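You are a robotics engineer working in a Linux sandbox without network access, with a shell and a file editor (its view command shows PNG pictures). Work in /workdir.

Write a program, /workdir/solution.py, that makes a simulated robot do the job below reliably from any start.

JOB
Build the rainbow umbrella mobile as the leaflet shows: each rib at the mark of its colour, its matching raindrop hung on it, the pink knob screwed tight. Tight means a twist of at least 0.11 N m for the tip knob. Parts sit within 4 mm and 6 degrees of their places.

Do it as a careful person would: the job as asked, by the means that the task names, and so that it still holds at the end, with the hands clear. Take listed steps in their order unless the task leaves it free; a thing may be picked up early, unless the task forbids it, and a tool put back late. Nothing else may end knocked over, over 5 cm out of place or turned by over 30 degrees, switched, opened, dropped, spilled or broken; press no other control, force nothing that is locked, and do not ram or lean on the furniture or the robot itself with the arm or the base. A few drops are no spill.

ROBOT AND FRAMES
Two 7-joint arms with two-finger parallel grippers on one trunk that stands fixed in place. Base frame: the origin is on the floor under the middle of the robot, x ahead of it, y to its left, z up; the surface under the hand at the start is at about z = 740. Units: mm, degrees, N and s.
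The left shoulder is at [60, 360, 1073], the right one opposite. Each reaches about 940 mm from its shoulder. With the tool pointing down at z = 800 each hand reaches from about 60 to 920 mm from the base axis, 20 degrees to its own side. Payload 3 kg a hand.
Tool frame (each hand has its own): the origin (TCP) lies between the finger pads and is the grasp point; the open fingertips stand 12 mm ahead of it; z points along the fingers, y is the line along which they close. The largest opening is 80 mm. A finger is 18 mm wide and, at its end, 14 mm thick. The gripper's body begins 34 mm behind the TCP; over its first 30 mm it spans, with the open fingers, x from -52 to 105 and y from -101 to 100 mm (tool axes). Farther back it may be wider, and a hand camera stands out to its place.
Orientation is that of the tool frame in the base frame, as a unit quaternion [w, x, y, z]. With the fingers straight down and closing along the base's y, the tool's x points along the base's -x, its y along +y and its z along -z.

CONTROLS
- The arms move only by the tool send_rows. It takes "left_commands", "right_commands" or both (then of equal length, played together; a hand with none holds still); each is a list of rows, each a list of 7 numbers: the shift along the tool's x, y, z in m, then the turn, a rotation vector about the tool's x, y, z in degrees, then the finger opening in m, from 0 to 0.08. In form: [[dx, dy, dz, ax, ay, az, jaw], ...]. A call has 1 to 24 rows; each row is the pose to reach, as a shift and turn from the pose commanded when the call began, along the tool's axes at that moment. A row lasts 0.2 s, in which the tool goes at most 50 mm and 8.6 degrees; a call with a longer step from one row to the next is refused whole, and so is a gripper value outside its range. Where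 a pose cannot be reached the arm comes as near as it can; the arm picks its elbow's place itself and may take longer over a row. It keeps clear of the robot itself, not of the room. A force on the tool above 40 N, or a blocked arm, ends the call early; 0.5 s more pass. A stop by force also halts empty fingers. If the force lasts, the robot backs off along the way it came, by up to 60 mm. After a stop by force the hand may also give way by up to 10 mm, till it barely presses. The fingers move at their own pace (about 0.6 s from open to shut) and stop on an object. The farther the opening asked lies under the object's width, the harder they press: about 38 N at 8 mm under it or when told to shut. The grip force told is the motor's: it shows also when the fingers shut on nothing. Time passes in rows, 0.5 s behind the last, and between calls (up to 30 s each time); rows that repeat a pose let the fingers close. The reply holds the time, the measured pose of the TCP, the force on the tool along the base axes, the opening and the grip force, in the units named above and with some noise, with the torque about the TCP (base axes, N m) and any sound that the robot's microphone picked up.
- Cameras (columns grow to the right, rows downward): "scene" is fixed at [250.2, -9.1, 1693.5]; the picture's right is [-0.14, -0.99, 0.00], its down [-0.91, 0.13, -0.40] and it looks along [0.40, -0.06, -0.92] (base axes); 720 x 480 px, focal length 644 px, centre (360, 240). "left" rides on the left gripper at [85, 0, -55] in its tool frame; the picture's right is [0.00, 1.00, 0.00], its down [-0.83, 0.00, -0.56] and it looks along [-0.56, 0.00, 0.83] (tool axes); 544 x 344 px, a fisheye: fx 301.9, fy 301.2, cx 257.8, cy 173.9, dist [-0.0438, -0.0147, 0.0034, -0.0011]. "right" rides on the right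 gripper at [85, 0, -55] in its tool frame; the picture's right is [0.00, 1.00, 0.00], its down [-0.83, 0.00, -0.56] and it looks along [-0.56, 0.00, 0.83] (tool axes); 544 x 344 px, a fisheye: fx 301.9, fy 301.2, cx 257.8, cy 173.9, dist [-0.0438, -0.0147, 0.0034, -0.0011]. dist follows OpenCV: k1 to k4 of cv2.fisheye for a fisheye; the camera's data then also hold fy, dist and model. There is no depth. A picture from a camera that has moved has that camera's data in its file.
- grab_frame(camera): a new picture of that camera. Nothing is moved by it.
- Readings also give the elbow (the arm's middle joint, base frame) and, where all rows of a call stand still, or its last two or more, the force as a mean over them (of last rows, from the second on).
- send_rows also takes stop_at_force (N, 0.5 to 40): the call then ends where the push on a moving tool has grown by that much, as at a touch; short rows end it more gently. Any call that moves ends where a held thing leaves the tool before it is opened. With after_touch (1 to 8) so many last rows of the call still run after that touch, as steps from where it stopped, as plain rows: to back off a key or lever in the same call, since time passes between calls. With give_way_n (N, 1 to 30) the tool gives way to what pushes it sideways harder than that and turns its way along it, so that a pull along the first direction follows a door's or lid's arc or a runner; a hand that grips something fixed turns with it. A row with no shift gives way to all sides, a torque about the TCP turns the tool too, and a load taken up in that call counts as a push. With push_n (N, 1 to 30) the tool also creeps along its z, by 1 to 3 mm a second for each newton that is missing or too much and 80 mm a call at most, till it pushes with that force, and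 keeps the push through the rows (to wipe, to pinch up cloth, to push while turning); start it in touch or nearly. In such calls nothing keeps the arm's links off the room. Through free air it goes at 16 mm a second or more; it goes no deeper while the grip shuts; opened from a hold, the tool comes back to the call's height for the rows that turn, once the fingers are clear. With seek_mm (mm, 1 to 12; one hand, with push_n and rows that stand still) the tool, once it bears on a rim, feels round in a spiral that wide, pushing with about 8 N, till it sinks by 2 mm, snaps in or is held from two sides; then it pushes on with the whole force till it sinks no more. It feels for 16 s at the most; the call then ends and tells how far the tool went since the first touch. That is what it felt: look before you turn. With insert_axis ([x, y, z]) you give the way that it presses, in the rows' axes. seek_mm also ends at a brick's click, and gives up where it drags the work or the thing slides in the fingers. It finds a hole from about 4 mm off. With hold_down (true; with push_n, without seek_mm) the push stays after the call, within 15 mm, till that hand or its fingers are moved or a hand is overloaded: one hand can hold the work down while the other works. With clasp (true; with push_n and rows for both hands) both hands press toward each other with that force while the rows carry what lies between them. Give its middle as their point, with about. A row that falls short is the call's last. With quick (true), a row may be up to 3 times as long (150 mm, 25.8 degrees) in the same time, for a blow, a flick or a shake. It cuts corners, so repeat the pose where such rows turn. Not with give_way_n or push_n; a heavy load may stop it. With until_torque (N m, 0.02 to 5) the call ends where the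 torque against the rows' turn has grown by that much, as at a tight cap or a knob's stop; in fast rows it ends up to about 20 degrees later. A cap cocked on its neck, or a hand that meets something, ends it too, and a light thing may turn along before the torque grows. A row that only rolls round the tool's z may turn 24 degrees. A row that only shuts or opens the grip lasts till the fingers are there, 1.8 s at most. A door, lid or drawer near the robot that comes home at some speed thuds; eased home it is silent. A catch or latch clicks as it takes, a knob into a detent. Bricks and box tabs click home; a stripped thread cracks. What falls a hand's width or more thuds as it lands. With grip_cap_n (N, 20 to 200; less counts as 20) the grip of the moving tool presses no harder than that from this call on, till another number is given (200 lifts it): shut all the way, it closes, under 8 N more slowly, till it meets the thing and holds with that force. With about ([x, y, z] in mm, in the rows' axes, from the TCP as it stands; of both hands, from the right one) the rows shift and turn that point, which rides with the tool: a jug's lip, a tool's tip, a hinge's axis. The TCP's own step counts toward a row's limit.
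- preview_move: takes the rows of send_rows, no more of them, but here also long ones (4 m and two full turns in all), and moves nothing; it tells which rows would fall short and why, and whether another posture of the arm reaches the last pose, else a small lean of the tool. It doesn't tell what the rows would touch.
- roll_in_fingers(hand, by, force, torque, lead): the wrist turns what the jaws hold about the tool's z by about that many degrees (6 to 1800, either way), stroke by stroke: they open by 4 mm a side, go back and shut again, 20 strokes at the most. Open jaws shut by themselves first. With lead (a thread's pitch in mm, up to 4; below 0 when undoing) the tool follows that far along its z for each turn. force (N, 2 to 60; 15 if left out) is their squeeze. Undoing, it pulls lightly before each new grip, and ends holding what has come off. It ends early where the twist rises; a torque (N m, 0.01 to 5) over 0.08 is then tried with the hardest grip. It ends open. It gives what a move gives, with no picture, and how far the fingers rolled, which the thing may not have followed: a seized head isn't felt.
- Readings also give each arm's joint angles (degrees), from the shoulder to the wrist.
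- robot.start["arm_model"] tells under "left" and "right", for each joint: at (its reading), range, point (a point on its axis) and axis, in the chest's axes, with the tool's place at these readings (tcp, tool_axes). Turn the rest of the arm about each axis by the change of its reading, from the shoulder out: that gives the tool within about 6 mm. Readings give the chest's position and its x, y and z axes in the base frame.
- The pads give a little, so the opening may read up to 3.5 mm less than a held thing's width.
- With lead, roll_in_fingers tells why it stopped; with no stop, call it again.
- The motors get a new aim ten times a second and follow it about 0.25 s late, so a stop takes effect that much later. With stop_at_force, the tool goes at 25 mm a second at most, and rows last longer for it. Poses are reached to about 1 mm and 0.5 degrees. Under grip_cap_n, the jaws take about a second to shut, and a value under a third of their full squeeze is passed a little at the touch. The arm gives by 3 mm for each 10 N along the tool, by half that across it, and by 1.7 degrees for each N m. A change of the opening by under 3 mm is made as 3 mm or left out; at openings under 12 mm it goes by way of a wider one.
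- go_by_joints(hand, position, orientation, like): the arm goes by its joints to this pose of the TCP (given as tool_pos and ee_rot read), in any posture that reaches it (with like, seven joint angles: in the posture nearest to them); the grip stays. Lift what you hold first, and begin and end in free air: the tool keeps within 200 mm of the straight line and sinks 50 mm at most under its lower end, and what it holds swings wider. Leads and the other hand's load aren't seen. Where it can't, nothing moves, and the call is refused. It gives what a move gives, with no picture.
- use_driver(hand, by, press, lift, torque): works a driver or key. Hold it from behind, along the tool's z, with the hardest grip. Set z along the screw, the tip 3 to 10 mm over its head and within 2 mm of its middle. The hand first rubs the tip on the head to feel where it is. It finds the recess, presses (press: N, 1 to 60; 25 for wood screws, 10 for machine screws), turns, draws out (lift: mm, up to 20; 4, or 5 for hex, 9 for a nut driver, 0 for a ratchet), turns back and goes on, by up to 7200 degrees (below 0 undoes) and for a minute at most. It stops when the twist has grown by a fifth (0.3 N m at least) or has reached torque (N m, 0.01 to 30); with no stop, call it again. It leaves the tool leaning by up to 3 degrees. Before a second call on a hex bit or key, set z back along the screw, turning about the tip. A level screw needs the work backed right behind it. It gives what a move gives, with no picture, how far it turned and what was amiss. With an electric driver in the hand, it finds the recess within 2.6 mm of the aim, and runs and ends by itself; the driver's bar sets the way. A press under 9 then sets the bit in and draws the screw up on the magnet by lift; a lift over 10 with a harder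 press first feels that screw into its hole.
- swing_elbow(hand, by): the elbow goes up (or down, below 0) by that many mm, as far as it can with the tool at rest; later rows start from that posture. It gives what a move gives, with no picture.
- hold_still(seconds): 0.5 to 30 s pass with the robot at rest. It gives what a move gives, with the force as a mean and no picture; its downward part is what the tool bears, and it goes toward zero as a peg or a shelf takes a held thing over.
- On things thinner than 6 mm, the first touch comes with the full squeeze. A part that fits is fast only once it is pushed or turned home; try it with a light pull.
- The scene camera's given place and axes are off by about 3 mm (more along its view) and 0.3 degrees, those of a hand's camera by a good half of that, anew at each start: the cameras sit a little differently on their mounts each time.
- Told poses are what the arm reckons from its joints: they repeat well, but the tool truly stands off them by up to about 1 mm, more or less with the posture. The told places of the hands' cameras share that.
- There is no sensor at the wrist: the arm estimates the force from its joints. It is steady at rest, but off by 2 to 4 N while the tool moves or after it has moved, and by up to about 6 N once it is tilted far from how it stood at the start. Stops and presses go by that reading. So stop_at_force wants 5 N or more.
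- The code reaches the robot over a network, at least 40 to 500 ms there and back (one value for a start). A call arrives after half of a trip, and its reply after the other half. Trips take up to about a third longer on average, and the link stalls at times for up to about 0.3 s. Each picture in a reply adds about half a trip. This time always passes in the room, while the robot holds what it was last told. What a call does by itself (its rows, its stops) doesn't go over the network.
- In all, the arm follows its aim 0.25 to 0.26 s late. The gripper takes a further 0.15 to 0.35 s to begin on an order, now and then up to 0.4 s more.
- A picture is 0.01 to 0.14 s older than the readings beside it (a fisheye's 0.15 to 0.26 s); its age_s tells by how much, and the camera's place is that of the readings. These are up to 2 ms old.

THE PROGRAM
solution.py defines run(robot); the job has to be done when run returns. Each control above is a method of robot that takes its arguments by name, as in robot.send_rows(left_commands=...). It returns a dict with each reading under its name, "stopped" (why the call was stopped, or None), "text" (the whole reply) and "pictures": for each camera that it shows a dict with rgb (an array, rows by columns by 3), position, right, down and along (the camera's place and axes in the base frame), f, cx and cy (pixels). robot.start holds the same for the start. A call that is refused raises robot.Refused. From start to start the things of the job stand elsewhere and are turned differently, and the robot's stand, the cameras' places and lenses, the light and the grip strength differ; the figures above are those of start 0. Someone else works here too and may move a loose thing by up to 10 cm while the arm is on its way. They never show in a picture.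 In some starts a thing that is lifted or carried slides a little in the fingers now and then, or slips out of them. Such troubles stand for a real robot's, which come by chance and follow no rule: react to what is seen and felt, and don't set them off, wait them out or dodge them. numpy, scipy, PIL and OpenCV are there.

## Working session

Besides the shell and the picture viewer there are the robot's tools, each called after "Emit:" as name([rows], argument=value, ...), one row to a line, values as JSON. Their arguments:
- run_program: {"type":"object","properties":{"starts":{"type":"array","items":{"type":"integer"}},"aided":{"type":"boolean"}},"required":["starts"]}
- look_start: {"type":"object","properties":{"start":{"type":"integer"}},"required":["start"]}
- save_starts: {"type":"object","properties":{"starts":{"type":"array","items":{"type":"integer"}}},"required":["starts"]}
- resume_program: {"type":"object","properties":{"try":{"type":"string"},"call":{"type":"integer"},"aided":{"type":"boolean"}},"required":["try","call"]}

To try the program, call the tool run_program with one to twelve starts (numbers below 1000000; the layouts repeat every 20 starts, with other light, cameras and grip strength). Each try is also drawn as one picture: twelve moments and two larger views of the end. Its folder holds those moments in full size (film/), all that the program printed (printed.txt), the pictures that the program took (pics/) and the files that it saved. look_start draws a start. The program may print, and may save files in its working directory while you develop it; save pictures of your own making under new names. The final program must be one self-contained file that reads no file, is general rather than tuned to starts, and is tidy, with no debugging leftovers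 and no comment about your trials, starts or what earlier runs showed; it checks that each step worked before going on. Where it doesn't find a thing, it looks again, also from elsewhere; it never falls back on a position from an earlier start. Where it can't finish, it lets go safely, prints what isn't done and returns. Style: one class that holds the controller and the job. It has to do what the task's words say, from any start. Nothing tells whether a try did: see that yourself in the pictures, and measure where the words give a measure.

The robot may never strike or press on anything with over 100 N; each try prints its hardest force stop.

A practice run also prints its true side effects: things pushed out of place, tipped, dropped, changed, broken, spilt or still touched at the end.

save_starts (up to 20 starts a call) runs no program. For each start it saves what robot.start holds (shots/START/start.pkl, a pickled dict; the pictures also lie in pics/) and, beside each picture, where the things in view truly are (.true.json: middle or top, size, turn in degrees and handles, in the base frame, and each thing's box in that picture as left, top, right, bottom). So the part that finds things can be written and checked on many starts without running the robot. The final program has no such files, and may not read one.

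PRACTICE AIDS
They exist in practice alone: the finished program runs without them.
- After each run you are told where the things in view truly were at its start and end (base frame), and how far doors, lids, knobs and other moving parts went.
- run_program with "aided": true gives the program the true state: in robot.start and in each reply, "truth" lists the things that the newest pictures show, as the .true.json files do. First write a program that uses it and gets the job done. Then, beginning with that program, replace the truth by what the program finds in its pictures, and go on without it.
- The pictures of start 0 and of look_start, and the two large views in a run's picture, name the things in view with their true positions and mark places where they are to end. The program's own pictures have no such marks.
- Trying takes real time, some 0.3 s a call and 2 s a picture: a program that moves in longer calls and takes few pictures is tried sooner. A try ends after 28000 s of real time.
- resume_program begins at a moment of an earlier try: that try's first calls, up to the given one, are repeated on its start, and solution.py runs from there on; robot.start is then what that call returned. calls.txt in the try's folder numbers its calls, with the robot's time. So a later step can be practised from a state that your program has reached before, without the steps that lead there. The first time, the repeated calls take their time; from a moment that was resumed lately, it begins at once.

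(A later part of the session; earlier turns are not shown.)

```bash
cd /workdir && cat src/2_vision.py
```

```text
# ------------------------------------------------------------------ pictures
# A view is a white-balanced picture with its lens and the poses of its camera and its hand.
# A thing is a dict with a shape, a pose and a tone (a colour's index, PINK or DARK).

CAMERA = shift(85.0, 0.0, -54.65) @ turn(y=-34.25) @ turn(z=90.0)      # in the tool frame


def thing(form, pose, tone=None):
    return {"shape": form, "pose": pose, "tone": tone}


def project(view, points):
    """Pixel places of points in a fisheye picture."""
    x, y, z = np.moveaxis(carry(inv(view["pose"]), points), -1, 0)
    radius = np.maximum(np.hypot(x, y), 1e-9)
    angle = np.minimum(np.arctan2(radius, z), 1.3)
    scale = angle * np.polyval([*view["dist"][::-1], 1.0], angle ** 2) / radius
    return np.stack([x * scale, y * scale], -1) * view["focal"] + view["centre"]


def in_picture(view, pixels, border=4):
    size = np.array(view["rgb"].shape[1::-1])
    return ((pixels > border) & (pixels < size - 1 - border)).all(-1) \
        & (norm(pixels - view["centre"], axis=-1) < 292)


def sample(image, pixels, how=cv2.INTER_LINEAR):
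    return cv2.remap(image, pixels.astype(np.float32), None, how, borderMode=cv2.BORDER_REPLICATE)


def hidden(points, eye, things):
    """Which points lie behind the solids of these things, seen from `eye`."""
    behind = np.zeros(len(points), bool)
    for item in things:
        for pose, low, high, cells in item["shape"]["solids"]:
            back = inv(item["pose"] @ pose)
            start, end = carry(back, points), carry(back, eye)
            if np.all((end > low) & (end < high)):
                continue
            ray = end - start + 1e-9
            a, b = (low - start) / ray, (high - start) / ray
            enter = np.maximum(np.minimum(a, b).max(1), 0.0)
            leave = np.minimum(np.maximum(a, b).min(1), 1.0)
            hit = np.flatnonzero((enter < leave) & ~behind)
            if cells is not None and len(hit):
                parts = np.linspace(enter[hit], leave[hit], 14, axis=1)[..., None]
                inside = start[hit, None] + parts * ray[hit, None]
                index = np.round((inside - low) * 4).astype(int)
                hit = hit[cells[index[..., 2], index[..., 0]].any(1)]
            behind[hit] = True
    return behind


def hue_and_saturation(rgb):
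    hsv = cv2.cvtColor(np.clip(rgb, 1.0, None).astype(np.float32), cv2.COLOR_RGB2HSV)
    return hsv[..., 0], hsv[..., 1]


def likeness(rgb, tone):
    """From 0 to 1: how well colours match the hue of a tone."""
    hue, saturation = hue_and_saturation(rgb)
    width = np.array([16.0, 11.0, 13.0, 35.0, 25.0, 22.0, 28.0, 22.0])[tone]
    return np.exp(-(wrap(hue - HUES[tone]) / width) ** 2) * np.clip((saturation - 0.12) / 0.25, 0, 1)


def white_balance(rgb):
    """The colour of the bright, nearly grey and unclipped part of a picture."""
    pixels = cv2.GaussianBlur(rgb.astype(np.float32), (0, 0), 1.0).reshape(-1, 3)
    pixels = pixels[(pixels.max(1) < 250) & (pixels.min(1) > 0.65 * pixels.max(1))]
    pixels = pixels[pixels.min(1) >= np.percentile(pixels.min(1), 60)]
    return np.median(pixels / pixels.mean(1, keepdims=True), 0)


# ------------------------------------------------------------------ fitting outlines

def match_edges(view, item, reach, others):
    """Looks for a thing's outline within `reach` pixels of where its pose puts it.

    Gives the outline's visible points, the pixels by which each moves across the edge for a mm,
    the distance to the edge found and that edge's weight (0 where there is none).
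    """
    form, pose, eye = item["shape"], item["pose"], spot(view["pose"])
    edges = form["edges"] @ pose[:3, :3].T
    edges[:, 0] += spot(pose)
    sight = eye - edges[:, 0]
    keep = (edges[:, 2] * sight).sum(1) * (edges[:, 3] * sight).sum(1) < 0
    keep &= in_picture(view, project(view, edges[:, 0]))
    keep[keep] = ~hidden(edges[keep, 0] + 0.35 * unit(edges[keep, 4]), eye, [item, *others])
    points, tones = edges[keep, 0], np.broadcast_to(form.get("tones", item["tone"]), len(keep))[keep]
    if not len(points):
        return points, points, np.zeros(0), np.zeros(0)
    pixels = project(view, points)
    slope = np.stack([project(view, points + 0.1 * axis) - pixels for axis in np.eye(3)], 2) * 10
    ahead = unit(np.einsum("nij,nj->ni", slope, edges[keep, 1]))
    across = ahead[:, ::-1] * [1, -1]
    across *= np.sign(np.einsum("ni,nij,nj->n", across, slope, edges[keep, 4]))[:, None]

    steps = np.arange(-reach - 2.0, reach + 2.01, 0.5)
    line = pixels[:, None] + steps[:, None] * across[:, None]
    profile = np.mean([sample(view["rgb"], line + k * ahead[:, None], cv2.INTER_CUBIC)
                       for k in (-0.8, 0.0, 0.8)], 0)
    strength = norm(profile[:, 4:-1] - profile[:, 1:-4], axis=2)
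    strength = (strength[:, 1:] + strength[:, :-1]) / 2
    inner, outer = profile[:, :-6], profile[:, 6:]
    dark, tint = (tones == DARK)[:, None], np.minimum(tones, PINK)[:, None]
    darker = (outer.sum(2) - inner.sum(2)) / np.maximum(outer.sum(2), 30.0)
    fitting = np.where(dark, np.clip(2.5 * darker, 0, 1),
                       np.clip(likeness(inner, tint) - 0.8 * likeness(outer, tint), 0, 1))[:, 1:-1]
    before, here, after = strength[:, :-2], strength[:, 1:-1], strength[:, 2:]
    steps = steps[4:-4]
    score = np.sqrt(here) * fitting * ((here >= before) & (here > after) & (here > 7) & (fitting > 0.15))
    best = (score * (1 - 0.5 * (steps / reach) ** 2)).argmax(1)
    at = np.arange(len(best)), best
    bend = np.minimum(before[at] - 2 * here[at] + after[at], -1e-6)
    offset = steps[best] + np.clip(0.25 * (before[at] - after[at]) / bend, -0.25, 0.25)
    return points, np.einsum("ni,nij->nj", across, slope), offset, np.minimum(score[at] / 3.5, 1.0)


def fit(views, items, slack, others=(), reaches=(6, 4, 2.5, 2), frame=None):
    """Moves things as one body till their outlines lie on the edges in the views.

    `slack` tells how far off the six coordinates of `frame` (else of the first thing) may be.
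    Gives the motion in the base frame, the share of the outline found and the points found.
    """
    frame = items[0]["pose"] if frame is None else frame
    stiffness = np.diag(1.0 / np.square(slack))
    step, motion, share, found = np.zeros(6), np.eye(4), 0.0, 0
    for reach in reaches:
        moved = [{**item, "pose": motion @ item["pose"]} for item in items]
        matches = [match_edges(view, item, reach,
                               [*view["hands"], *others, *(m for m in moved if m is not item)])
                   for view in views for item in moved]
        points, slopes, offsets, weights = (np.concatenate(part) for part in zip(*matches))
        if np.count_nonzero(weights) < 8:
            return motion, 0.0, 0
        now = motion @ frame
        rows = np.hstack([slopes @ now[:3, :3],
                          np.radians(np.cross(points - spot(now), slopes) @ now[:3, :3])])
        change = np.zeros(6)
        for scale in np.geomspace(reach, max(0.5, reach / 4), 8):
            weight = weights / (1 + ((offsets - rows @ change) / scale) ** 2) ** 2
            change = np.linalg.solve(rows.T @ (rows * weight[:, None]) + stiffness,
                                     rows.T @ (weight * offsets) - stiffness @ step)
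        step = untwist(twist(step) @ twist(change))
        motion = frame @ twist(step) @ inv(frame)
        found = np.count_nonzero((weights > 0) & (abs(offsets - rows @ change) < 1.0))
        share = found / len(points)
    return motion, share, found


def far_end_shift(view, item):
    """The shift that puts the far end of a held flat part where the hand's camera sees it, if it does."""
    points, slopes, offsets, weights = match_edges(view, item, 9, [])
    across = abs(unit(slopes) @ view["tool"][:3, 1]) < 0.5
    rows = project(view, points)[:, 1]
    end = across & (rows < rows[across].min(initial=1000.0) + 1.5) & (weights > 0.2)
    if np.count_nonzero(end) < 3:
        return None
    return np.median(slopes[end] * (offsets[end] / norm(slopes[end], axis=1) ** 2)[:, None], 0)


# ------------------------------------------------------------------ searching the table

CELL = 2.0
GRID = np.stack(np.meshgrid(np.arange(280, 960, CELL), np.arange(-660, 420, CELL), indexing="ij"), -1)


def plan(view, height):
    """The picture laid out on a level plane, and where it shows that plane."""
    points = np.dstack([GRID, np.full(GRID.shape[:2], height)])
    pixels, sparse = project(view, points), points[2::4, 2::4]
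    behind = hidden(sparse.reshape(-1, 3), spot(view["pose"]), view["hands"]).reshape(sparse.shape[:2])
    behind = cv2.resize(cv2.dilate(behind.astype(np.uint8), np.ones((3, 3))), GRID.shape[1::-1])
    return sample(view["rgb"], pixels), in_picture(view, pixels) & (behind == 0)


def paleness(views, height):
    """Near 0 where some view shows bare table, well below it on dark or coloured things."""
    layers = []
    for view in views:
        rgb, seen = plan(view, height)
        level = np.log(np.maximum(rgb.min(2), 12.0))
        layers.append(np.where(seen, level - np.percentile(level[seen], 75), np.nan))
    return np.array(layers)


def stencil(mask):
    return (mask / mask.sum()).astype(np.float32)


def offsets_within(radius):
    return np.mgrid[-radius:radius + 1:CELL, -radius:radius + 1:CELL]


def smooth(image, kernel):
    return cv2.filter2D(image.astype(np.float32), -1, kernel.astype(np.float32))


def peaks(score, count, area=True, apart=30):
    """The cells with the highest scores, some way apart."""
    score, cells = np.where(area, score, -np.inf), []
    for _ in range(count):
        cells.append(np.unravel_index(score.argmax(), score.shape))
        score[norm(GRID - GRID[cells[-1]], axis=2) < apart] = -np.inf
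    return cells


def rack_guesses(views, form):
    """Dark oblongs of a rack's size with pale table on all four sides."""
    pale = np.nan_to_num(np.fmax.reduce(paleness(views, TABLE + RACK_HEIGHT)), nan=-0.6)
    half, (x, y), scores = form["solids"][0][2], offsets_within(150), []
    yaws = np.arange(-18, 19, 3)
    for yaw in np.radians(yaws):
        u, v = x * np.cos(yaw) + y * np.sin(yaw), y * np.cos(yaw) - x * np.sin(yaw)
        sides = []
        for a, b, length, width in ((u, v, half[0], half[1]), (v, u, half[1], half[0])):
            for sign in (-1, 1):
                band = (abs(b) < width) & (abs(sign * a - length) < 12)
                sides.append(smooth(pale, stencil(band & (sign * a > length))
                                    - stencil(band & (sign * a < length))))
        scores.append(np.mean(sides, 0) + np.min(sides, 0))
    return [shift(*GRID[cell], TABLE + RACK_HEIGHT) @ turn(z=yaws[np.argmax(scores, 0)[cell]])
            for cell in peaks(np.max(scores, 0), 3)]


def tone_maps(views, height):
    """For each tone, how well the views agree that there is something of it at this height."""
    total, count = 0.0, 0
    for view in views:
        rgb, seen = plan(view, height)
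        total, count = total + seen * likeness(rgb, np.arange(8)[:, None, None]), count + seen
    return (total / np.maximum(count, min(2, len(views)))).astype(np.float32)


def pattern_guesses(probes, height, area):
    """Level poses that bring each probe (a map, x, y) onto a high value of its map."""
    best, yaws = np.full(GRID.shape[:2], -np.inf), np.zeros(GRID.shape[:2])
    for yaw in range(0, 360, 5):
        score = sum(np.roll(layer, -np.int32(np.round(carry(turn(z=yaw), (x, y, 0))[:2] / CELL)), (0, 1))
                    for layer, x, y in probes)
        yaws[score > best] = yaw
        best = np.maximum(best, score)
    return [shift(*GRID[cell], height) @ turn(z=yaws[cell]) for cell in peaks(best, 4, area, 12)]


def stand_guesses(views, area, ribs):
    """Poses at which the hub's marks and the mounted ribs show their colours."""
    probes = []
    for height, radii in ((0, (100, 108)), (20, (50, 84)), (44, (20, 54))):
        maps = [cv2.GaussianBlur(layer, (0, 0), 1.0) for layer in tone_maps(views, HUB_TOP + height)]
        places = [(k, radius, 0) for k in ribs for radius in radii]
        places += [(k, 33, side) for k in range(7) for side in (-14, 14) if height == 0]
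        probes += [(maps[k], *carry(turn(z=k * SECTOR + side), (radius, 0, 0))[:2])
                   for k, radius, side in places]
    return pattern_guesses(probes, HUB_TOP, area)


def ring_guesses(views, area):
    """Dark grey discs with pale table all round."""
    x, y = offsets_within(34)
    radius, angle = np.hypot(x, y), np.degrees(np.arctan2(y, x))
    pale = np.nan_to_num(np.fmax.reduce(paleness(views, TABLE + RING_HEIGHT / 2)), nan=-0.6)
    round_it = [smooth(pale, stencil((abs(radius - 27) < 5) & (abs(wrap(angle - a)) < 30)))
                for a in range(0, 360, 60)]
    score = np.sort(round_it, 0)[1] - smooth(pale, stencil(abs(radius - 11) < 5))
    return [shift(*GRID[cell], TABLE) for cell in peaks(score, 8, area)]


def knob_guesses(views, area):
    """Pink blobs."""
    radius = np.hypot(*offsets_within(30))
    score = smooth(tone_maps(views, TABLE + 12)[PINK], stencil(radius < 11) - stencil(abs(radius - 25) < 4))
    return [shift(*GRID[cell], TABLE) for cell in peaks(score, 4, area)]


def face_tones(views, item, others):
    """How well the visible face of a flat part matches each of the seven colours."""
    outline = item["shape"]["skin"] * [1, 0, 1]
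    middle = outline.mean(0) + [0, 0, 12]
    points, votes = carry(item["pose"], middle + 0.75 * (outline - middle)), []
    for view in views:
        pixels = project(view, points)
        seen = in_picture(view, pixels) & ~hidden(points, spot(view["pose"]), [*view["hands"], *others])
        if seen.any():
            votes.append(likeness(sample(view["rgb"], pixels[None, seen]), np.arange(7)[:, None]))
    return np.hstack(votes).mean(1) if votes else np.zeros(7)


def tumbled_guesses(views, item, twins, area):
    """Poses, turned any way, in which a flat part covers the patches of its colour that aren't its twins'."""
    patches = []
    for view in views:
        strong = np.clip((hue_and_saturation(view["rgb"])[1] - 0.3) / 0.2, 0, 1)
        patch = 1.6 * np.minimum(1.5 * strong * likeness(view["rgb"], item["tone"]), 1.0) - 0.6
        for twin in twins:
            pixels = project(view, carry(twin["pose"], twin["shape"]["skin"]))
            hull = cv2.convexHull(np.int32(pixels))
            cv2.polylines(cv2.fillConvexPoly(patch, hull, 0.0), [hull], True, 0.0, 7)
        patches.append({**view, "rgb": patch.astype(np.float32)})
    _, low, _, cells = item["shape"]["solids"][0]
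    z, x = np.nonzero(cells[10::20, 10::20])
    face = np.stack([low[0] + 2.5 + 5 * x, 0 * x, low[2] + 2.5 + 5 * z], 1)
    face = face[::len(face) // 120 + 1]
    middle = face.mean(0)

    def cover(turns, places, blur):
        points = np.einsum("nij,kj->nki", turns.as_matrix(), face - middle) + places[:, None]
        score = -0.05 * len(views) * np.maximum(TABLE - points[..., 2].min(1), 0.0)
        for view in patches:
            pixels = project(view, points)
            values = sample(cv2.GaussianBlur(view["rgb"], (0, 0), blur), pixels) * in_picture(view, pixels)
            score += values.mean(1) * (0.1 + abs((turns.apply([0, 1, 0]) * unit(spot(view["pose"]) - places)).sum(1)))
        return score

    heights = TABLE + np.array([2.0, 20.0, 45.0, 80.0])
    blobs = [sum(cv2.GaussianBlur(np.maximum(values, 0) * seen, (0, 0), 5.0)
                 for values, seen in (plan(view, height) for view in patches)) for height in heights]
    chance, guesses = np.random.default_rng(0), []
    for cell in peaks(np.max(blobs, 0), 2, area, 50):
        start = np.r_[GRID[cell], heights[np.argmax(blobs, 0)[cell]]]
        turns = Rotation.from_quat(chance.normal(size=(2400, 4)))
        places = start + chance.normal(size=(2400, 3)) * 9.0
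        for size, groups in zip(np.geomspace(12.0, 1.0, 10), (60, 60, 40, 30, 20, 15, 10, 8, 6, 4)):
            score = cover(turns, places, 0.5 + size / 4)
            kept = []
            for k in np.argsort(-score)[:600]:
                if len(kept) < groups and (not kept or (turns[kept] * turns[k].inv()).magnitude().min() > 0.4):
                    kept.append(k)
            parents = np.repeat(kept, 900 // len(kept))
            noise = chance.normal(size=(len(parents), 6)) * size * (np.diff(parents, prepend=-1) == 0)[:, None]
            winners = turns[kept], places[kept]
            turns = Rotation.from_rotvec(noise[:, :3], degrees=True) * turns[parents]
            places = places[parents] + 0.5 * noise[:, 3:]
        guesses += [shift(*place) @ turn(*rotation.as_rotvec(degrees=True)) @ shift(*-middle)
                    for rotation, place in zip(*winners)]
    return guesses
```

```bash
cd /workdir && sed -n 1,520p src/3_job.py
```

```text
# ------------------------------------------------------------------ the job

HANDS = ("left", "right")
OTHER = {"left": "right", "right": "left"}
SIDE = {"left": 1.0, "right": -1.0}
SHOULDER = {"left": np.array([60.0, 360.0]), "right": np.array([60.0, -360.0])}
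SHOULDER_HEIGHT = 1073.0
REACH = 722.0               # from a shoulder to its wrist
CLEAR_HEIGHT = 945.0        # above all that stands on the table
ELBOW_ROOM = 178.0          # round the stand's axis, for a hand beside the ribs
TIGHT = 0.11
PITCH = 1.2                 # of the stud's thread
FLAT = ("rib", "raindrop")
RIBS = [colour + " rib" for colour in COLOURS]
RAINDROPS = [colour + " raindrop" for colour in COLOURS]
FITTER = {"rib": "left", "raindrop": "right"}
WRIST_MIDDLE = -45.0        # of the last joint
NOTCH = shift(80.6, 0.0, -2.2)      # a hanging raindrop's hole, in its rib's frame
DROP_LEAN = 15.0
SAG = 1.5                   # of a rib in its slot
ASKEW = 4.8                 # a raindrop that hangs further from square is hung anew
GENTLY = {"speed": 25.0, "stop_at_force": 8.0}
TRIES = 8


# A grip: the tool in a part's frame, the width between the fingers, what can be done so and how
# much wider the fingers come. The part can be fitted as it is held, or passed to the other hand,
# or only laid out elsewhere.
Grip = namedtuple("Grip", "tool width use spare", defaults=[14.0])
FIT, PASS, LAY, USELESS = range(4)
TIPS = shift(z=10.5)        # where the fingers hold a flat part by its edges


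class Trouble(Exception):
    """A step did not work; `missing` names a thing that has to be looked for."""

    def __init__(self, text, missing=None):
        super().__init__(text)
        self.missing = missing


class Blocked(Trouble):
    """A thing can't be taken as it lies."""


def kind_of(name):
    return name.split()[-1]


def rib_of(raindrop):
    return raindrop.replace("raindrop", "rib")


def slot_pose(stand, colour):
    return stand @ turn(z=colour * SECTOR) @ shift(x=SLOT_RADIUS)


def upright(pose, height):
    return shift(*spot(pose)[:2], height) @ turn(z=bearing(pose[:3, 0]))


def levelled(pose, about):
    """The pose of a flat part, turned level about a point."""
    return turned(pose, least_turn(pose[:3, 1], (0, 0, np.sign(pose[2, 1]))), about)


def resting(item, pose):
    """The pose of a flat part made level where it nearly is, and lifted out of the table."""
    if abs(pose[2, 1]) > np.cos(np.radians(8.0)):
        pose = levelled(pose, carry(pose, item["shape"]["skin"].mean(0)))
    return shift(z=max(TABLE - carry(pose, item["shape"]["skin"])[:, 2].min(), 0.0)) @ pose


def by_edge(grip):
    """Whether a tool, given in a flat part's frame, stands square to that part."""
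    return abs(grip[1, 2]) > 0.7


def face_grip(x, z, angle, camera=0, use=FIT):
    return Grip(shift(x, 0, z) @ turn(y=angle) @ turn(z=camera) @ turn(x=180), 4.0, use)


def edge_grips(x, z, width, angles, use):
    return [Grip(shift(x, 0, z) @ turn(y=angle) @ turn(z=side) @ turn(y=90) @ inv(TIPS), width, use)
            for angle in angles for side in (-90, 90)]


def round_grips(height, width):
    return [Grip(shift(z=height) @ turn(z=angle) @ turn(x=180), width, FIT) for angle in range(0, 360, 15)]


GRIPS = {
    "rib": [Grip(shift(17, 0, 49 + 0.6 * abs(angle)) @ turn(x=180 + angle), 4.0, FIT) for angle in (0, -5, 5)],
    "raindrop": [face_grip(0, 35, 0, camera) for camera in (0, 180)],
    "ring": round_grips(14.5, 36.0),
    "knob": round_grips(16.0, 25.0),
}
# For parts that have fallen.
SPARE_GRIPS = {
    "rib": [face_grip(x, z, angle) for x, z in ((17, 49), (38, 43)) for angle in (-12, 12)]
    + [face_grip(x, z, angle, 180, PASS) for x, z, angle in ((-10, 12, -98), (-10, 8, -124), (-2, -9, -150))]
    + [face_grip(x, z, angle, camera, LAY) for camera in (0, 180)
       for x, z, angle in ((-6, 52, -30), (55, 33, 40), (86, 3, 100), (50, 5, 170), (0, -8, 200))]
    + edge_grips(0, -13, 12.0, (0, -10, 10), PASS) + edge_grips(0, -13, 12.0, (170, 180, 190), LAY)
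    + edge_grips(18, 27.5, 55.0, (78, 90, 102, 258, 270, 282), LAY)
    + edge_grips(88, 4, 8.5, (70, 90, 110, 250, 270, 290), LAY),
    "raindrop": [face_grip(0, 33, angle, camera) for angle in (-12, 12) for camera in (0, 180)]
    + [face_grip(*arc(0, -27, 16, 90 - angle, 0, 1)[0], angle, 180 * (angle < 0), PASS)
       for angle in (-150, -124, -98, 98, 124, 150)]
    + [face_grip(0, z, angle, camera, LAY) for camera in (0, 180) for z, angle in ((30, -60), (30, 60), (-43, 180))]
    + edge_grips(0, -27, 36.0, (0, -12, 12, -24, 24), PASS) + edge_grips(0, -27, 36.0, (160, 180, 200), LAY)
    + edge_grips(0, 10, 19.0, (0, -14, 14, 166, 180, 194), LAY),
}


def plumb(grip, pose):
    """What becomes of a grip on a fallen part at this pose when the hand stays upright."""
    tool = pose @ grip.tool
    tilt = least_turn(tool[:3, 2], (0, 0, -1))
    if norm(tilt) < 6.5:
        return grip
    if by_edge(grip.tool):
        about, skew, spare = spot(tool @ TIPS), norm(tilt), grip.spare
    else:
        about, skew, spare = spot(tool), abs(tilt @ tool[:3, 1]), grip.spare + 30.0 * abs(tool[2, 1])
    use = USELESS if norm(tilt) > 44.0 else LAY if skew > 14.0 else grip.use
    return Grip(inv(pose) @ turned(tool, tilt, about), grip.width, use, spare)


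def room(tool, opening, points):
    """The least gap between points and the hand as it comes along its z."""
    points = carry(inv(tool), points)
    gaps = [np.maximum(low - [0, 0, 1000] - points, points - high) for _, low, high, _ in hand_shape(opening)["solids"]]
    return min((norm(np.maximum(gap, 0), axis=1) + np.minimum(gap.max(1), 0)).min() for gap in gaps)


def apart(a, b):
    """The level distance between two poses."""
    return norm(spot(a)[:2] - spot(b)[:2])


class MobileBuilder:
    def __init__(self, robot):
        self.robot = robot
        self.readings = dict(robot.start)
        self.opening = {hand: 80.0 for hand in HANDS}
        self.mount = {}             # hand: the correction of its camera's place
        self.white = {}
        self.overviews = 0
        self.troubled = False
        self.things = {}
        self.racked = set()         # the flat parts that stand untouched in their racks
        self.lost = set()           # what has to be looked for before it is used
        self.held = {}              # hand: the name of what it holds, and the tool in that thing's frame
        self.grip = {}              # hand: the grip that it last shut with
        self.squeezed = {}          # hand: its width when its hold was last checked
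        self.mounted = ["stand"]    # the stand and all that is on it
        self.area = None            # the cells of the table round the racks
        self.site = None            # where the mobile is built
        self.vacated = {}           # hand: where its tool last took a part
        self.tried = Counter()      # the grips tried on parts that have gone astray

    # -------------------------------------------------------------- moving

    def tool(self, hand):
        w, x, y, z = self.readings[hand + "_ee_rot"]
        pose = shift(*self.readings[hand + "_tool_pos"])
        pose[:3, :3] = Rotation.from_quat([x, y, z, w]).as_matrix()
        return pose

    def width(self, hand):
        return self.readings[hand + "_grip_width"]

    def pose(self, name):
        return self.things[name]["pose"]

    def set_pose(self, name, pose):
        motion = pose @ inv(self.pose(name))
        for key in self.body(name):
            self.things[key]["pose"] = motion @ self.pose(key)

    def call(self, control, **arguments):
        reply = getattr(self.robot, control)(**arguments)
        self.readings.update(reply)
        for hand, (name, grip) in self.held.items():
            self.set_pose(name, self.tool(hand) @ inv(grip))
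            if self.width(hand) < self.squeezed[hand] / 2:
                del self.held[hand]
                raise Trouble(f"the {name} has slipped out", name)
        return reply

    def wrist(self, hand, pose):
        """The middle of the wrist's range at this place, as a turn about the vertical."""
        return bearing(spot(pose)[:2] - SHOULDER[hand]) - 50.0 * SIDE[hand]

    def yaw(self, hand, pose):
        return wrap(bearing(pose[:3, 1]) - 90.0, self.wrist(hand, pose))

    def strain(self, hand, pose):
        """Below 1 where the arm reaches a pose, and the smaller the more easily."""
        x, y, z = carry(inv(pose @ shift(z=-210.0)), [*SHOULDER[hand], SHOULDER_HEIGHT])
        return max(np.hypot(np.hypot(x, y) - 88.0, z) / REACH,
                   abs(self.yaw(hand, pose) - self.wrist(hand, pose)) / 157.0)

    def send(self, hand, poses, start=None, **options):
        """Plays poses as rows; tells whether they all ran."""
        start = self.tool(hand) if start is None else start
        rows = [[*(step[:3] / 1000), *step[3:], self.opening[hand] / 1000]
                for step in (untwist(inv(start) @ pose) for pose in poses)]
        reply = self.call("send_rows", **{hand + "_commands": np.array(rows).tolist()}, **options)
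        miss = untwist(inv(poses[-1]) @ self.tool(hand))
        return not reply["stopped"] and norm(miss[:3]) < 12.0 and norm(miss[3:]) < 4.0

    def leg(self, hand, start, goal, speed):
        """The poses of a straight move that eases in and out."""
        way, tilt = spot(goal) - spot(start), least_turn(start[:3, 2], goal[:3, 2])
        roll = wrap(untwist(inv(turn(*tilt) @ start) @ goal)[5], self.yaw(hand, start) - self.yaw(hand, goal))
        count = int(max(norm(way) / (0.2 * speed), (abs(roll) + norm(tilt)) / 8.2) + 2.0)
        pace = np.minimum(np.minimum(np.arange(1, count + 1), np.arange(count, 0, -1)) / 2.0, 1.0)
        return [shift(*(part * way)) @ turned(start, part * tilt, spot(start)) @ turn(z=part * roll)
                for part in np.cumsum(pace) / pace.sum()]

    def move(self, hand, *goals, speed=220.0, **options):
        """Goes through the goals on straight ways; tells whether the hand got there."""
        poses = [self.tool(hand)]
        for goal in goals:
            poses += self.leg(hand, poses[-1], goal, speed)
        poses.append(poses[-1])
        for chunk in np.array_split(np.arange(1, len(poses)), int(np.ceil((len(poses) - 1) / 21))):
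            if not self.send(hand, [poses[k] for k in chunk], poses[chunk[0] - 1], **options):
                return False
        return True

    def go(self, hand, *goals, **options):
        if not self.move(hand, *goals, **options):
            raise Trouble(f"the {hand} hand did not get where it should")

    def slide(self, hand, place, **options):
        """Shifts the held part to a place without turning it; tells whether it got there."""
        way = spot(place) - spot(self.pose(self.held[hand][0]))
        return self.move(hand, shift(*way) @ self.tool(hand), **options)

    def settle(self, hand, pose):
        """Brings the held part to a pose in free air and makes up for what the arm falls short."""
        self.go(hand, self.tool_for(hand, pose), **GENTLY)
        for _ in range(2):
            if norm(spot(pose) - spot(self.pose(self.held[hand][0]))) > 0.6:
                self.slide(hand, pose)

    def rise(self, hand, height):
        self.go(hand, self.tool(hand) @ shift(z=-height), speed=70.0)

    def over(self, hand, pose):
        """The pose lifted till the hand and its load clear all that is on the table."""
        points = [(0, 0, 15), (0, 102, -34), (0, -102, -34), (106, 0, -38)]
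        if hand in self.held:
            name, grip = self.held[hand]
            points += list(carry(inv(grip), self.things[name]["shape"]["skin"])) * (kind_of(name) in FLAT)
        return shift(z=max(CLEAR_HEIGHT - carry(pose, points)[:, 2].min(), 0.0)) @ pose

    def straighten(self, hand, may_rise=False):
        """Keeps the elbow in the arm's upright plane, away from the room to either side.

        An upper arm that stands upright can't be turned into that plane; raising the hand leans it back.
        """
        joints = self.readings[hand + "_joint angles"]
        if abs(joints[2]) > 15.0:
            rise = 11.0 * (joints[1] + 8.0) * (may_rise and abs(joints[1]) < 6.0)
            toward = bearing(spot(self.tool(hand) @ shift(z=-210.0))[:2] - SHOULDER[hand])
            self.call("go_by_joints", hand=hand, position=(spot(self.tool(hand)) + (0, 0, rise)).tolist(),
                      orientation=list(self.readings[hand + "_ee_rot"]),
                      like=[float(-SIDE[hand] * toward), joints[1], 0.0, *joints[3:]])

    def travel(self, hand, goal, **descent):
        """Up, across and down."""
        for pose in (self.tool(hand), goal):
            corner = self.over(hand, pose)
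            if norm(untwist(inv(self.tool(hand)) @ corner)) > 3.0:
                self.go(hand, corner)
            self.straighten(hand, apart(corner, goal) > 100.0)
        if corner[2, 3] > goal[2, 3]:
            self.go(hand, goal, **descent)

    def rest(self, hand):
        right = -355.0 if self.site is None else self.site[1, 3] - 320.0
        return {"left": shift(340.0, 340.0, 1130.0), "right": shift(470.0, right, 1080.0)}[hand] @ DOWN

    def park(self, hand):
        if apart(self.tool(hand), self.rest(hand)) > 30.0:
            self.travel(hand, self.rest(hand))

    def roll(self, hand, angle):
        """Turns the hand about its own axis."""
        parts = (1 - np.cos(np.linspace(0.0, np.pi, int(abs(angle) / 12.0) + 5))) / 2
        if not self.send(hand, [self.tool(hand) @ turn(z=angle * part) for part in parts[1:]]):
            raise Trouble(f"the {hand} wrist did not turn")

    def set_fingers(self, hand, opening):
        self.opening[hand] = opening
        self.send(hand, [self.tool(hand)] * 2)

    def hold(self, hand, name):
        """Notes that the hand holds a thing, which the fingers have centred between them."""
        pose = inv(self.tool(hand)) @ self.pose(name)
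        if not by_edge(inv(pose)):
            normal = pose[:3, 1] if kind_of(name) in FLAT else unit(np.cross(pose[:3, 2], (1, 0, 0)))
            square = least_turn(normal, (0, np.sign(normal[1]), 0))
            pose = shift(y=-pose[1, 3]) @ turned(pose, square, spot(pose))
        self.held[hand], self.squeezed[hand] = (name, inv(pose)), self.width(hand)
        self.set_pose(name, self.tool(hand) @ pose)

    def holder(self, name):
        return next((hand for hand, (key, _) in self.held.items() if key == name), None)

    def release(self, hand, opening):
        self.held.pop(hand, None)
        self.set_fingers(hand, opening)

    def tool_for(self, hand, pose):
        """Where the tool has to be for the part that it holds to be at `pose`."""
        return pose @ self.held[hand][1]

    def skin(self, names):
        return np.vstack([carry(self.pose(name), self.things[name]["shape"]["skin"]) for name in names])

    def body(self, name):
        """The things that move with a thing."""
        return self.mounted if name == "stand" else [name]

    def surroundings(self, name):
        return self.skin([key for key in self.things if key not in self.body(name)])

    def overreach(self, pose):
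        """How far the hand goes behind the racks, where the leaflet leans back, or far to their sides."""
        x, y, z = carry(pose, [(0, 101, -36), (0, -101, -36), (106, 0, -38), (-53, 0, -42)]).T
        behind = x - self.pose("rib rack")[0, 3] - 0.65 * (z - TABLE) - 125.0
        right = self.pose("raindrop rack")[1, 3] - 240.0 - y
        left = np.minimum(y - self.pose("rib rack")[1, 3] - 150.0, TABLE + 150.0 - z)
        return max(behind.max(), right.max(), 5.0 * left.max(), 0.0)

    # -------------------------------------------------------------- seeing

    def look(self, hand):
        picture = self.call("grab_frame", camera=hand)["pictures"][hand]
        u, _, v = np.linalg.svd(np.array([picture["right"], picture["down"], picture["along"]]).T)
        told = shift(*picture["position"])
        told[:3, :3] = u @ v
        tool = told @ inv(CAMERA)
        if hand not in self.white:
            self.white[hand] = white_balance(picture["rgb"])
        return {"rgb": (picture["rgb"] / self.white[hand]).astype(np.float32),
                "pose": tool @ self.mount.get(hand, np.eye(4)) @ CAMERA, "tool": tool, "hand": hand,
                "opening": self.width(hand), "focal": np.array([picture["f"], picture["fy"]]),
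                "centre": np.array([picture["cx"], picture["cy"]]) - 0.5, "dist": list(picture["dist"]),
                "hands": [thing(hand_shape(self.width(h)), self.tool(h)) for h in HANDS]}

    def calibrate(self, hand, views):
        """Finds how the camera sits on the hand from the finger pads in its pictures."""
        own = [{**view, "pose": CAMERA, "hands": []} for view in views]
        motion, share, _ = fit(own, [thing(pads_shape(views[0]["opening"]), np.eye(4), DARK)],
                               [2, 2, 2, 0.2, 0.2, 0.2], reaches=(12, 8, 4, 2, 2), frame=shift(*spot(CAMERA)))
        if share < 0.5:
            raise Trouble(f"the {hand} camera does not show its fingers")
        self.mount[hand] = inv(motion)
        for view in views:
            view["pose"] = view["tool"] @ self.mount[hand] @ CAMERA

    def match(self, views, names, slack, guess=None, **options):
        """Fits known things as one body; gives the first one's pose, the share and the points found."""
        guess = self.pose(names[0]) if guess is None else guess
        step = guess @ inv(self.pose(names[0]))
        items = [{**self.things[name], "pose": step @ self.pose(name)} for name in names]
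        others = [item for name, item in self.things.items() if name not in names]
        motion, share, found = fit(views, items, slack, others, **options)
        return motion @ guess, share, found

    def locate(self, views, name, slack, least=0.6, **options):
        """Corrects the pose of a thing that is about where it is thought to be; tells whether it is."""
        pose, share, _ = self.match(views, self.body(name), slack, **options)
        if share > least:
            self.set_pose(name, pose)
        return share > least

    def find_rack(self, views, kind):
        best = 0.0, None, None
        for guess in rack_guesses(views, SHAPES[kind + " rack"]):
            parts = [thing(SHAPES[kind], guess @ place) for place in RACK_PLACES[kind]]
            votes = np.array([face_tones(views, part, [p for p in parts if p is not part]) for part in parts])
            for part, tone in zip(parts, linear_sum_assignment(-votes)[1]):
                part["tone"] = tone
            motion, share, _ = fit(views, parts, [6, 6, 1, 0.1, 0.1, 3], reaches=(8, 6, 4, 3, 2), frame=guess)
            if share > best[0]:
                best = share, motion @ guess, [{**part, "pose": motion @ part["pose"]} for part in parts]
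        share, rack, parts = best
        if share > 0.4:
            self.things[kind + " rack"] = thing(SHAPES[kind + " rack"], rack)
            for part in parts:
                self.things[f"{COLOURS[part['tone']]} {kind}"] = part
                self.racked.add(f"{COLOURS[part['tone']]} {kind}")
        return share > 0.4

    def find(self, views, name, least=0.55):
        """Searches all that the views show for a thing; tells whether it is there."""
        item = self.things.setdefault(name, thing(SHAPES[kind_of(name)], np.eye(4),
                                                  {"ring": DARK, "knob": PINK}.get(name)))
        names, slack, reaches = [name], [8, 8, 0.3, 0.1, 0.1, 0.1], (14, 9, 6, 4, 2.5, 2)
        if name == "stand":
            ribs = [self.things[key]["tone"] for key in self.mounted if kind_of(key) == "rib"]
            names, guesses, slack = self.mounted, stand_guesses(views, self.area, ribs), [*slack[:5], 6]
        elif kind_of(name) in FLAT:
            twins = [other for other in self.things.values() if other is not item and other["tone"] == item["tone"]]
            guesses = [item["pose"], *tumbled_guesses(views, item, twins, self.area)]
            slack, reaches = [4, 4, 4, 6, 6, 6], (8, 5, 3, 2, 2)
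        else:
            guesses = {"ring": ring_guesses, "knob": knob_guesses}[name](views, self.area)
            if name in self.lost and len(self.mounted) > 1:
                guesses.append(self.pose("stand") @ shift(z={"ring": RING_SEAT, "knob": STUD_TOP - 4.0}[name]))
        matches = [(*self.match(views, names, slack, guess, reaches=reaches), guess[2, 3]) for guess in guesses]
        pose, share, found, height = max(matches, key=lambda match: match[1] * match[2] * (match[1] > least))
        if share > least and found > 30:
            self.set_pose(name, resting(item, pose) if kind_of(name) in FLAT else upright(pose, height))
        return share > least and found > 30

    def overview(self):
        """Pictures of the whole table from both hands, from other places each time."""
        views, aside = [], shift(*[(0, 0), (45, -50), (-40, 45)][self.overviews % 3])
        self.overviews += 1
        for hand, y in (("left", 110.0), ("right", -230.0)):
            self.park(OTHER[hand])
            self.opening[hand] = 0.0 if hand in self.held else 80.0
            own = []
            for x, tilt in ((540.0, 0.0), (620.0, 28.0)):
                self.travel(hand, aside @ shift(x, y, 1060.0) @ turn(y=tilt) @ DOWN)
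                own.append(self.look(hand))
            if hand not in self.mount:
                self.calibrate(hand, own)
            views += own
        return views

    def views_round(self, place):
        """Pictures of a place from several sides."""
        hand = min(HANDS, key=lambda hand: (hand in self.held, norm(spot(place)[:2] - SHOULDER[hand])))
        self.park(OTHER[hand])
        self.opening[hand] = 0.0 if hand in self.held else 80.0
        views = []
        for angle in (-120.0, -40.0, 40.0, 120.0):
            pose = shift(*spot(place)[:2], 965.0) @ turn(z=self.wrist(hand, place) + angle) @ shift(x=-40.0) @ DOWN
            if self.strain(hand, pose) < 1.0:
                self.travel(hand, self.over(hand, pose))
                views.append(self.look(hand))
        return views

    def search(self, name):
        """Looks for a lost thing round its last place, then all over the table."""
        def find_near(least):
            views = self.views_round(self.pose(name))
            return views and self.find(views, name, least)

        if name in self.lost:
            self.racked.discard(name)
            if not (find_near(0.55) or self.find(self.overview(), name, 0.35) and find_near(0.45)):
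                raise Trouble(f"the {name} was not found")
            self.lost.remove(name)

    def see_stand(self, view):
        """Makes sure of the stand's pose, last by its hub alone, as the ribs have play."""
        self.set_pose("stand", upright(self.pose("stand"), HUB_TOP))
        if not (self.locate([view], "stand", [3, 3, 0.3, 0.1, 0.1, 2], 0.5, reaches=(9, 6, 4, 2.5, 2))
                or self.find([view], "stand", 0.35)):
            raise Trouble("the stand is not to be seen", "stand")
        pose, share, found = self.match([view], ["stand"], [1, 1, 0.3, 0.1, 0.1, 1], reaches=(3, 2, 2))
        if share > 0.6 and found > 20:
            self.set_pose("stand", pose)

    def see_rib(self, views, name):
        """Finds how a mounted rib sits in its slot."""
        guess = slot_pose(self.pose("stand"), self.things[name]["tone"]) @ turn(y=SAG)
        if not self.locate(views, name, [1, 1, 1, 2, 3, 2], 0.55, guess=guess, reaches=(12, 8, 5, 3, 2, 2)):
            raise Trouble(f"the {name} is not to be seen in its slot", name)

    def survey(self, _):
        views = self.overview()
        for kind in FLAT:
            if not self.find_rack(views, kind):
                raise Trouble(f"the {kind}s were not found")
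        x, left, right = self.pose("rib rack")[0, 3], self.pose("rib rack")[1, 3], self.pose("raindrop rack")[1, 3]
        self.area = ((GRID > (x - 200.0, right - 290.0)) & (GRID < (x + 280.0, left + 200.0))).all(2)
        for name in ("stand", "ring", "knob"):
            if not self.find(views, name):
                raise Trouble(f"the {name} was not found")
        y = (left + right) / 2 - 2.0
        reached = [SHOULDER[hand][0] + np.sqrt(farthest ** 2 - (y - SHOULDER[hand][1]) ** 2)
                   for hand, farthest in (("left", 726.0), ("right", 595.0))]
        self.site = shift(min(x - 50.0, *reached), y, HUB_TOP)
        self.vacated["right"] = shift(z=12.0) @ self.free_place("ring") @ DOWN

    # -------------------------------------------------------------- picking up and setting down

    def astray(self, name):
        return kind_of(name) in FLAT and name not in self.racked

    def grips(self, name):
        if self.astray(name):
            return [plumb(grip, self.pose(name)) for grip in GRIPS[kind_of(name)] + SPARE_GRIPS[kind_of(name)]]
        if name != "stand":
            return GRIPS[kind_of(name)]
        if "knob" in self.mounted:
            return round_grips(KNOB_SEAT + 16.0, 25.0)
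        if len(self.mounted) > 1:
            return round_grips((KNOB_SEAT if "ring" in self.mounted else RING_SEAT) + 14.0, 5.0)
        return round_grips(48.0, 14.0)

    def access(self, hands, grip, tool, points):
        """For each of the hands that gets at this pose of the tool, how well it does."""
        if tool[2, 3] < TABLE + 12.4 or self.overreach(tool) > 100.0:
            return {}
        hands = [hand for hand in hands
                 if self.strain(hand, tool) < 1.0 and apart(tool, self.rest(OTHER[hand])) > 220.0]
```

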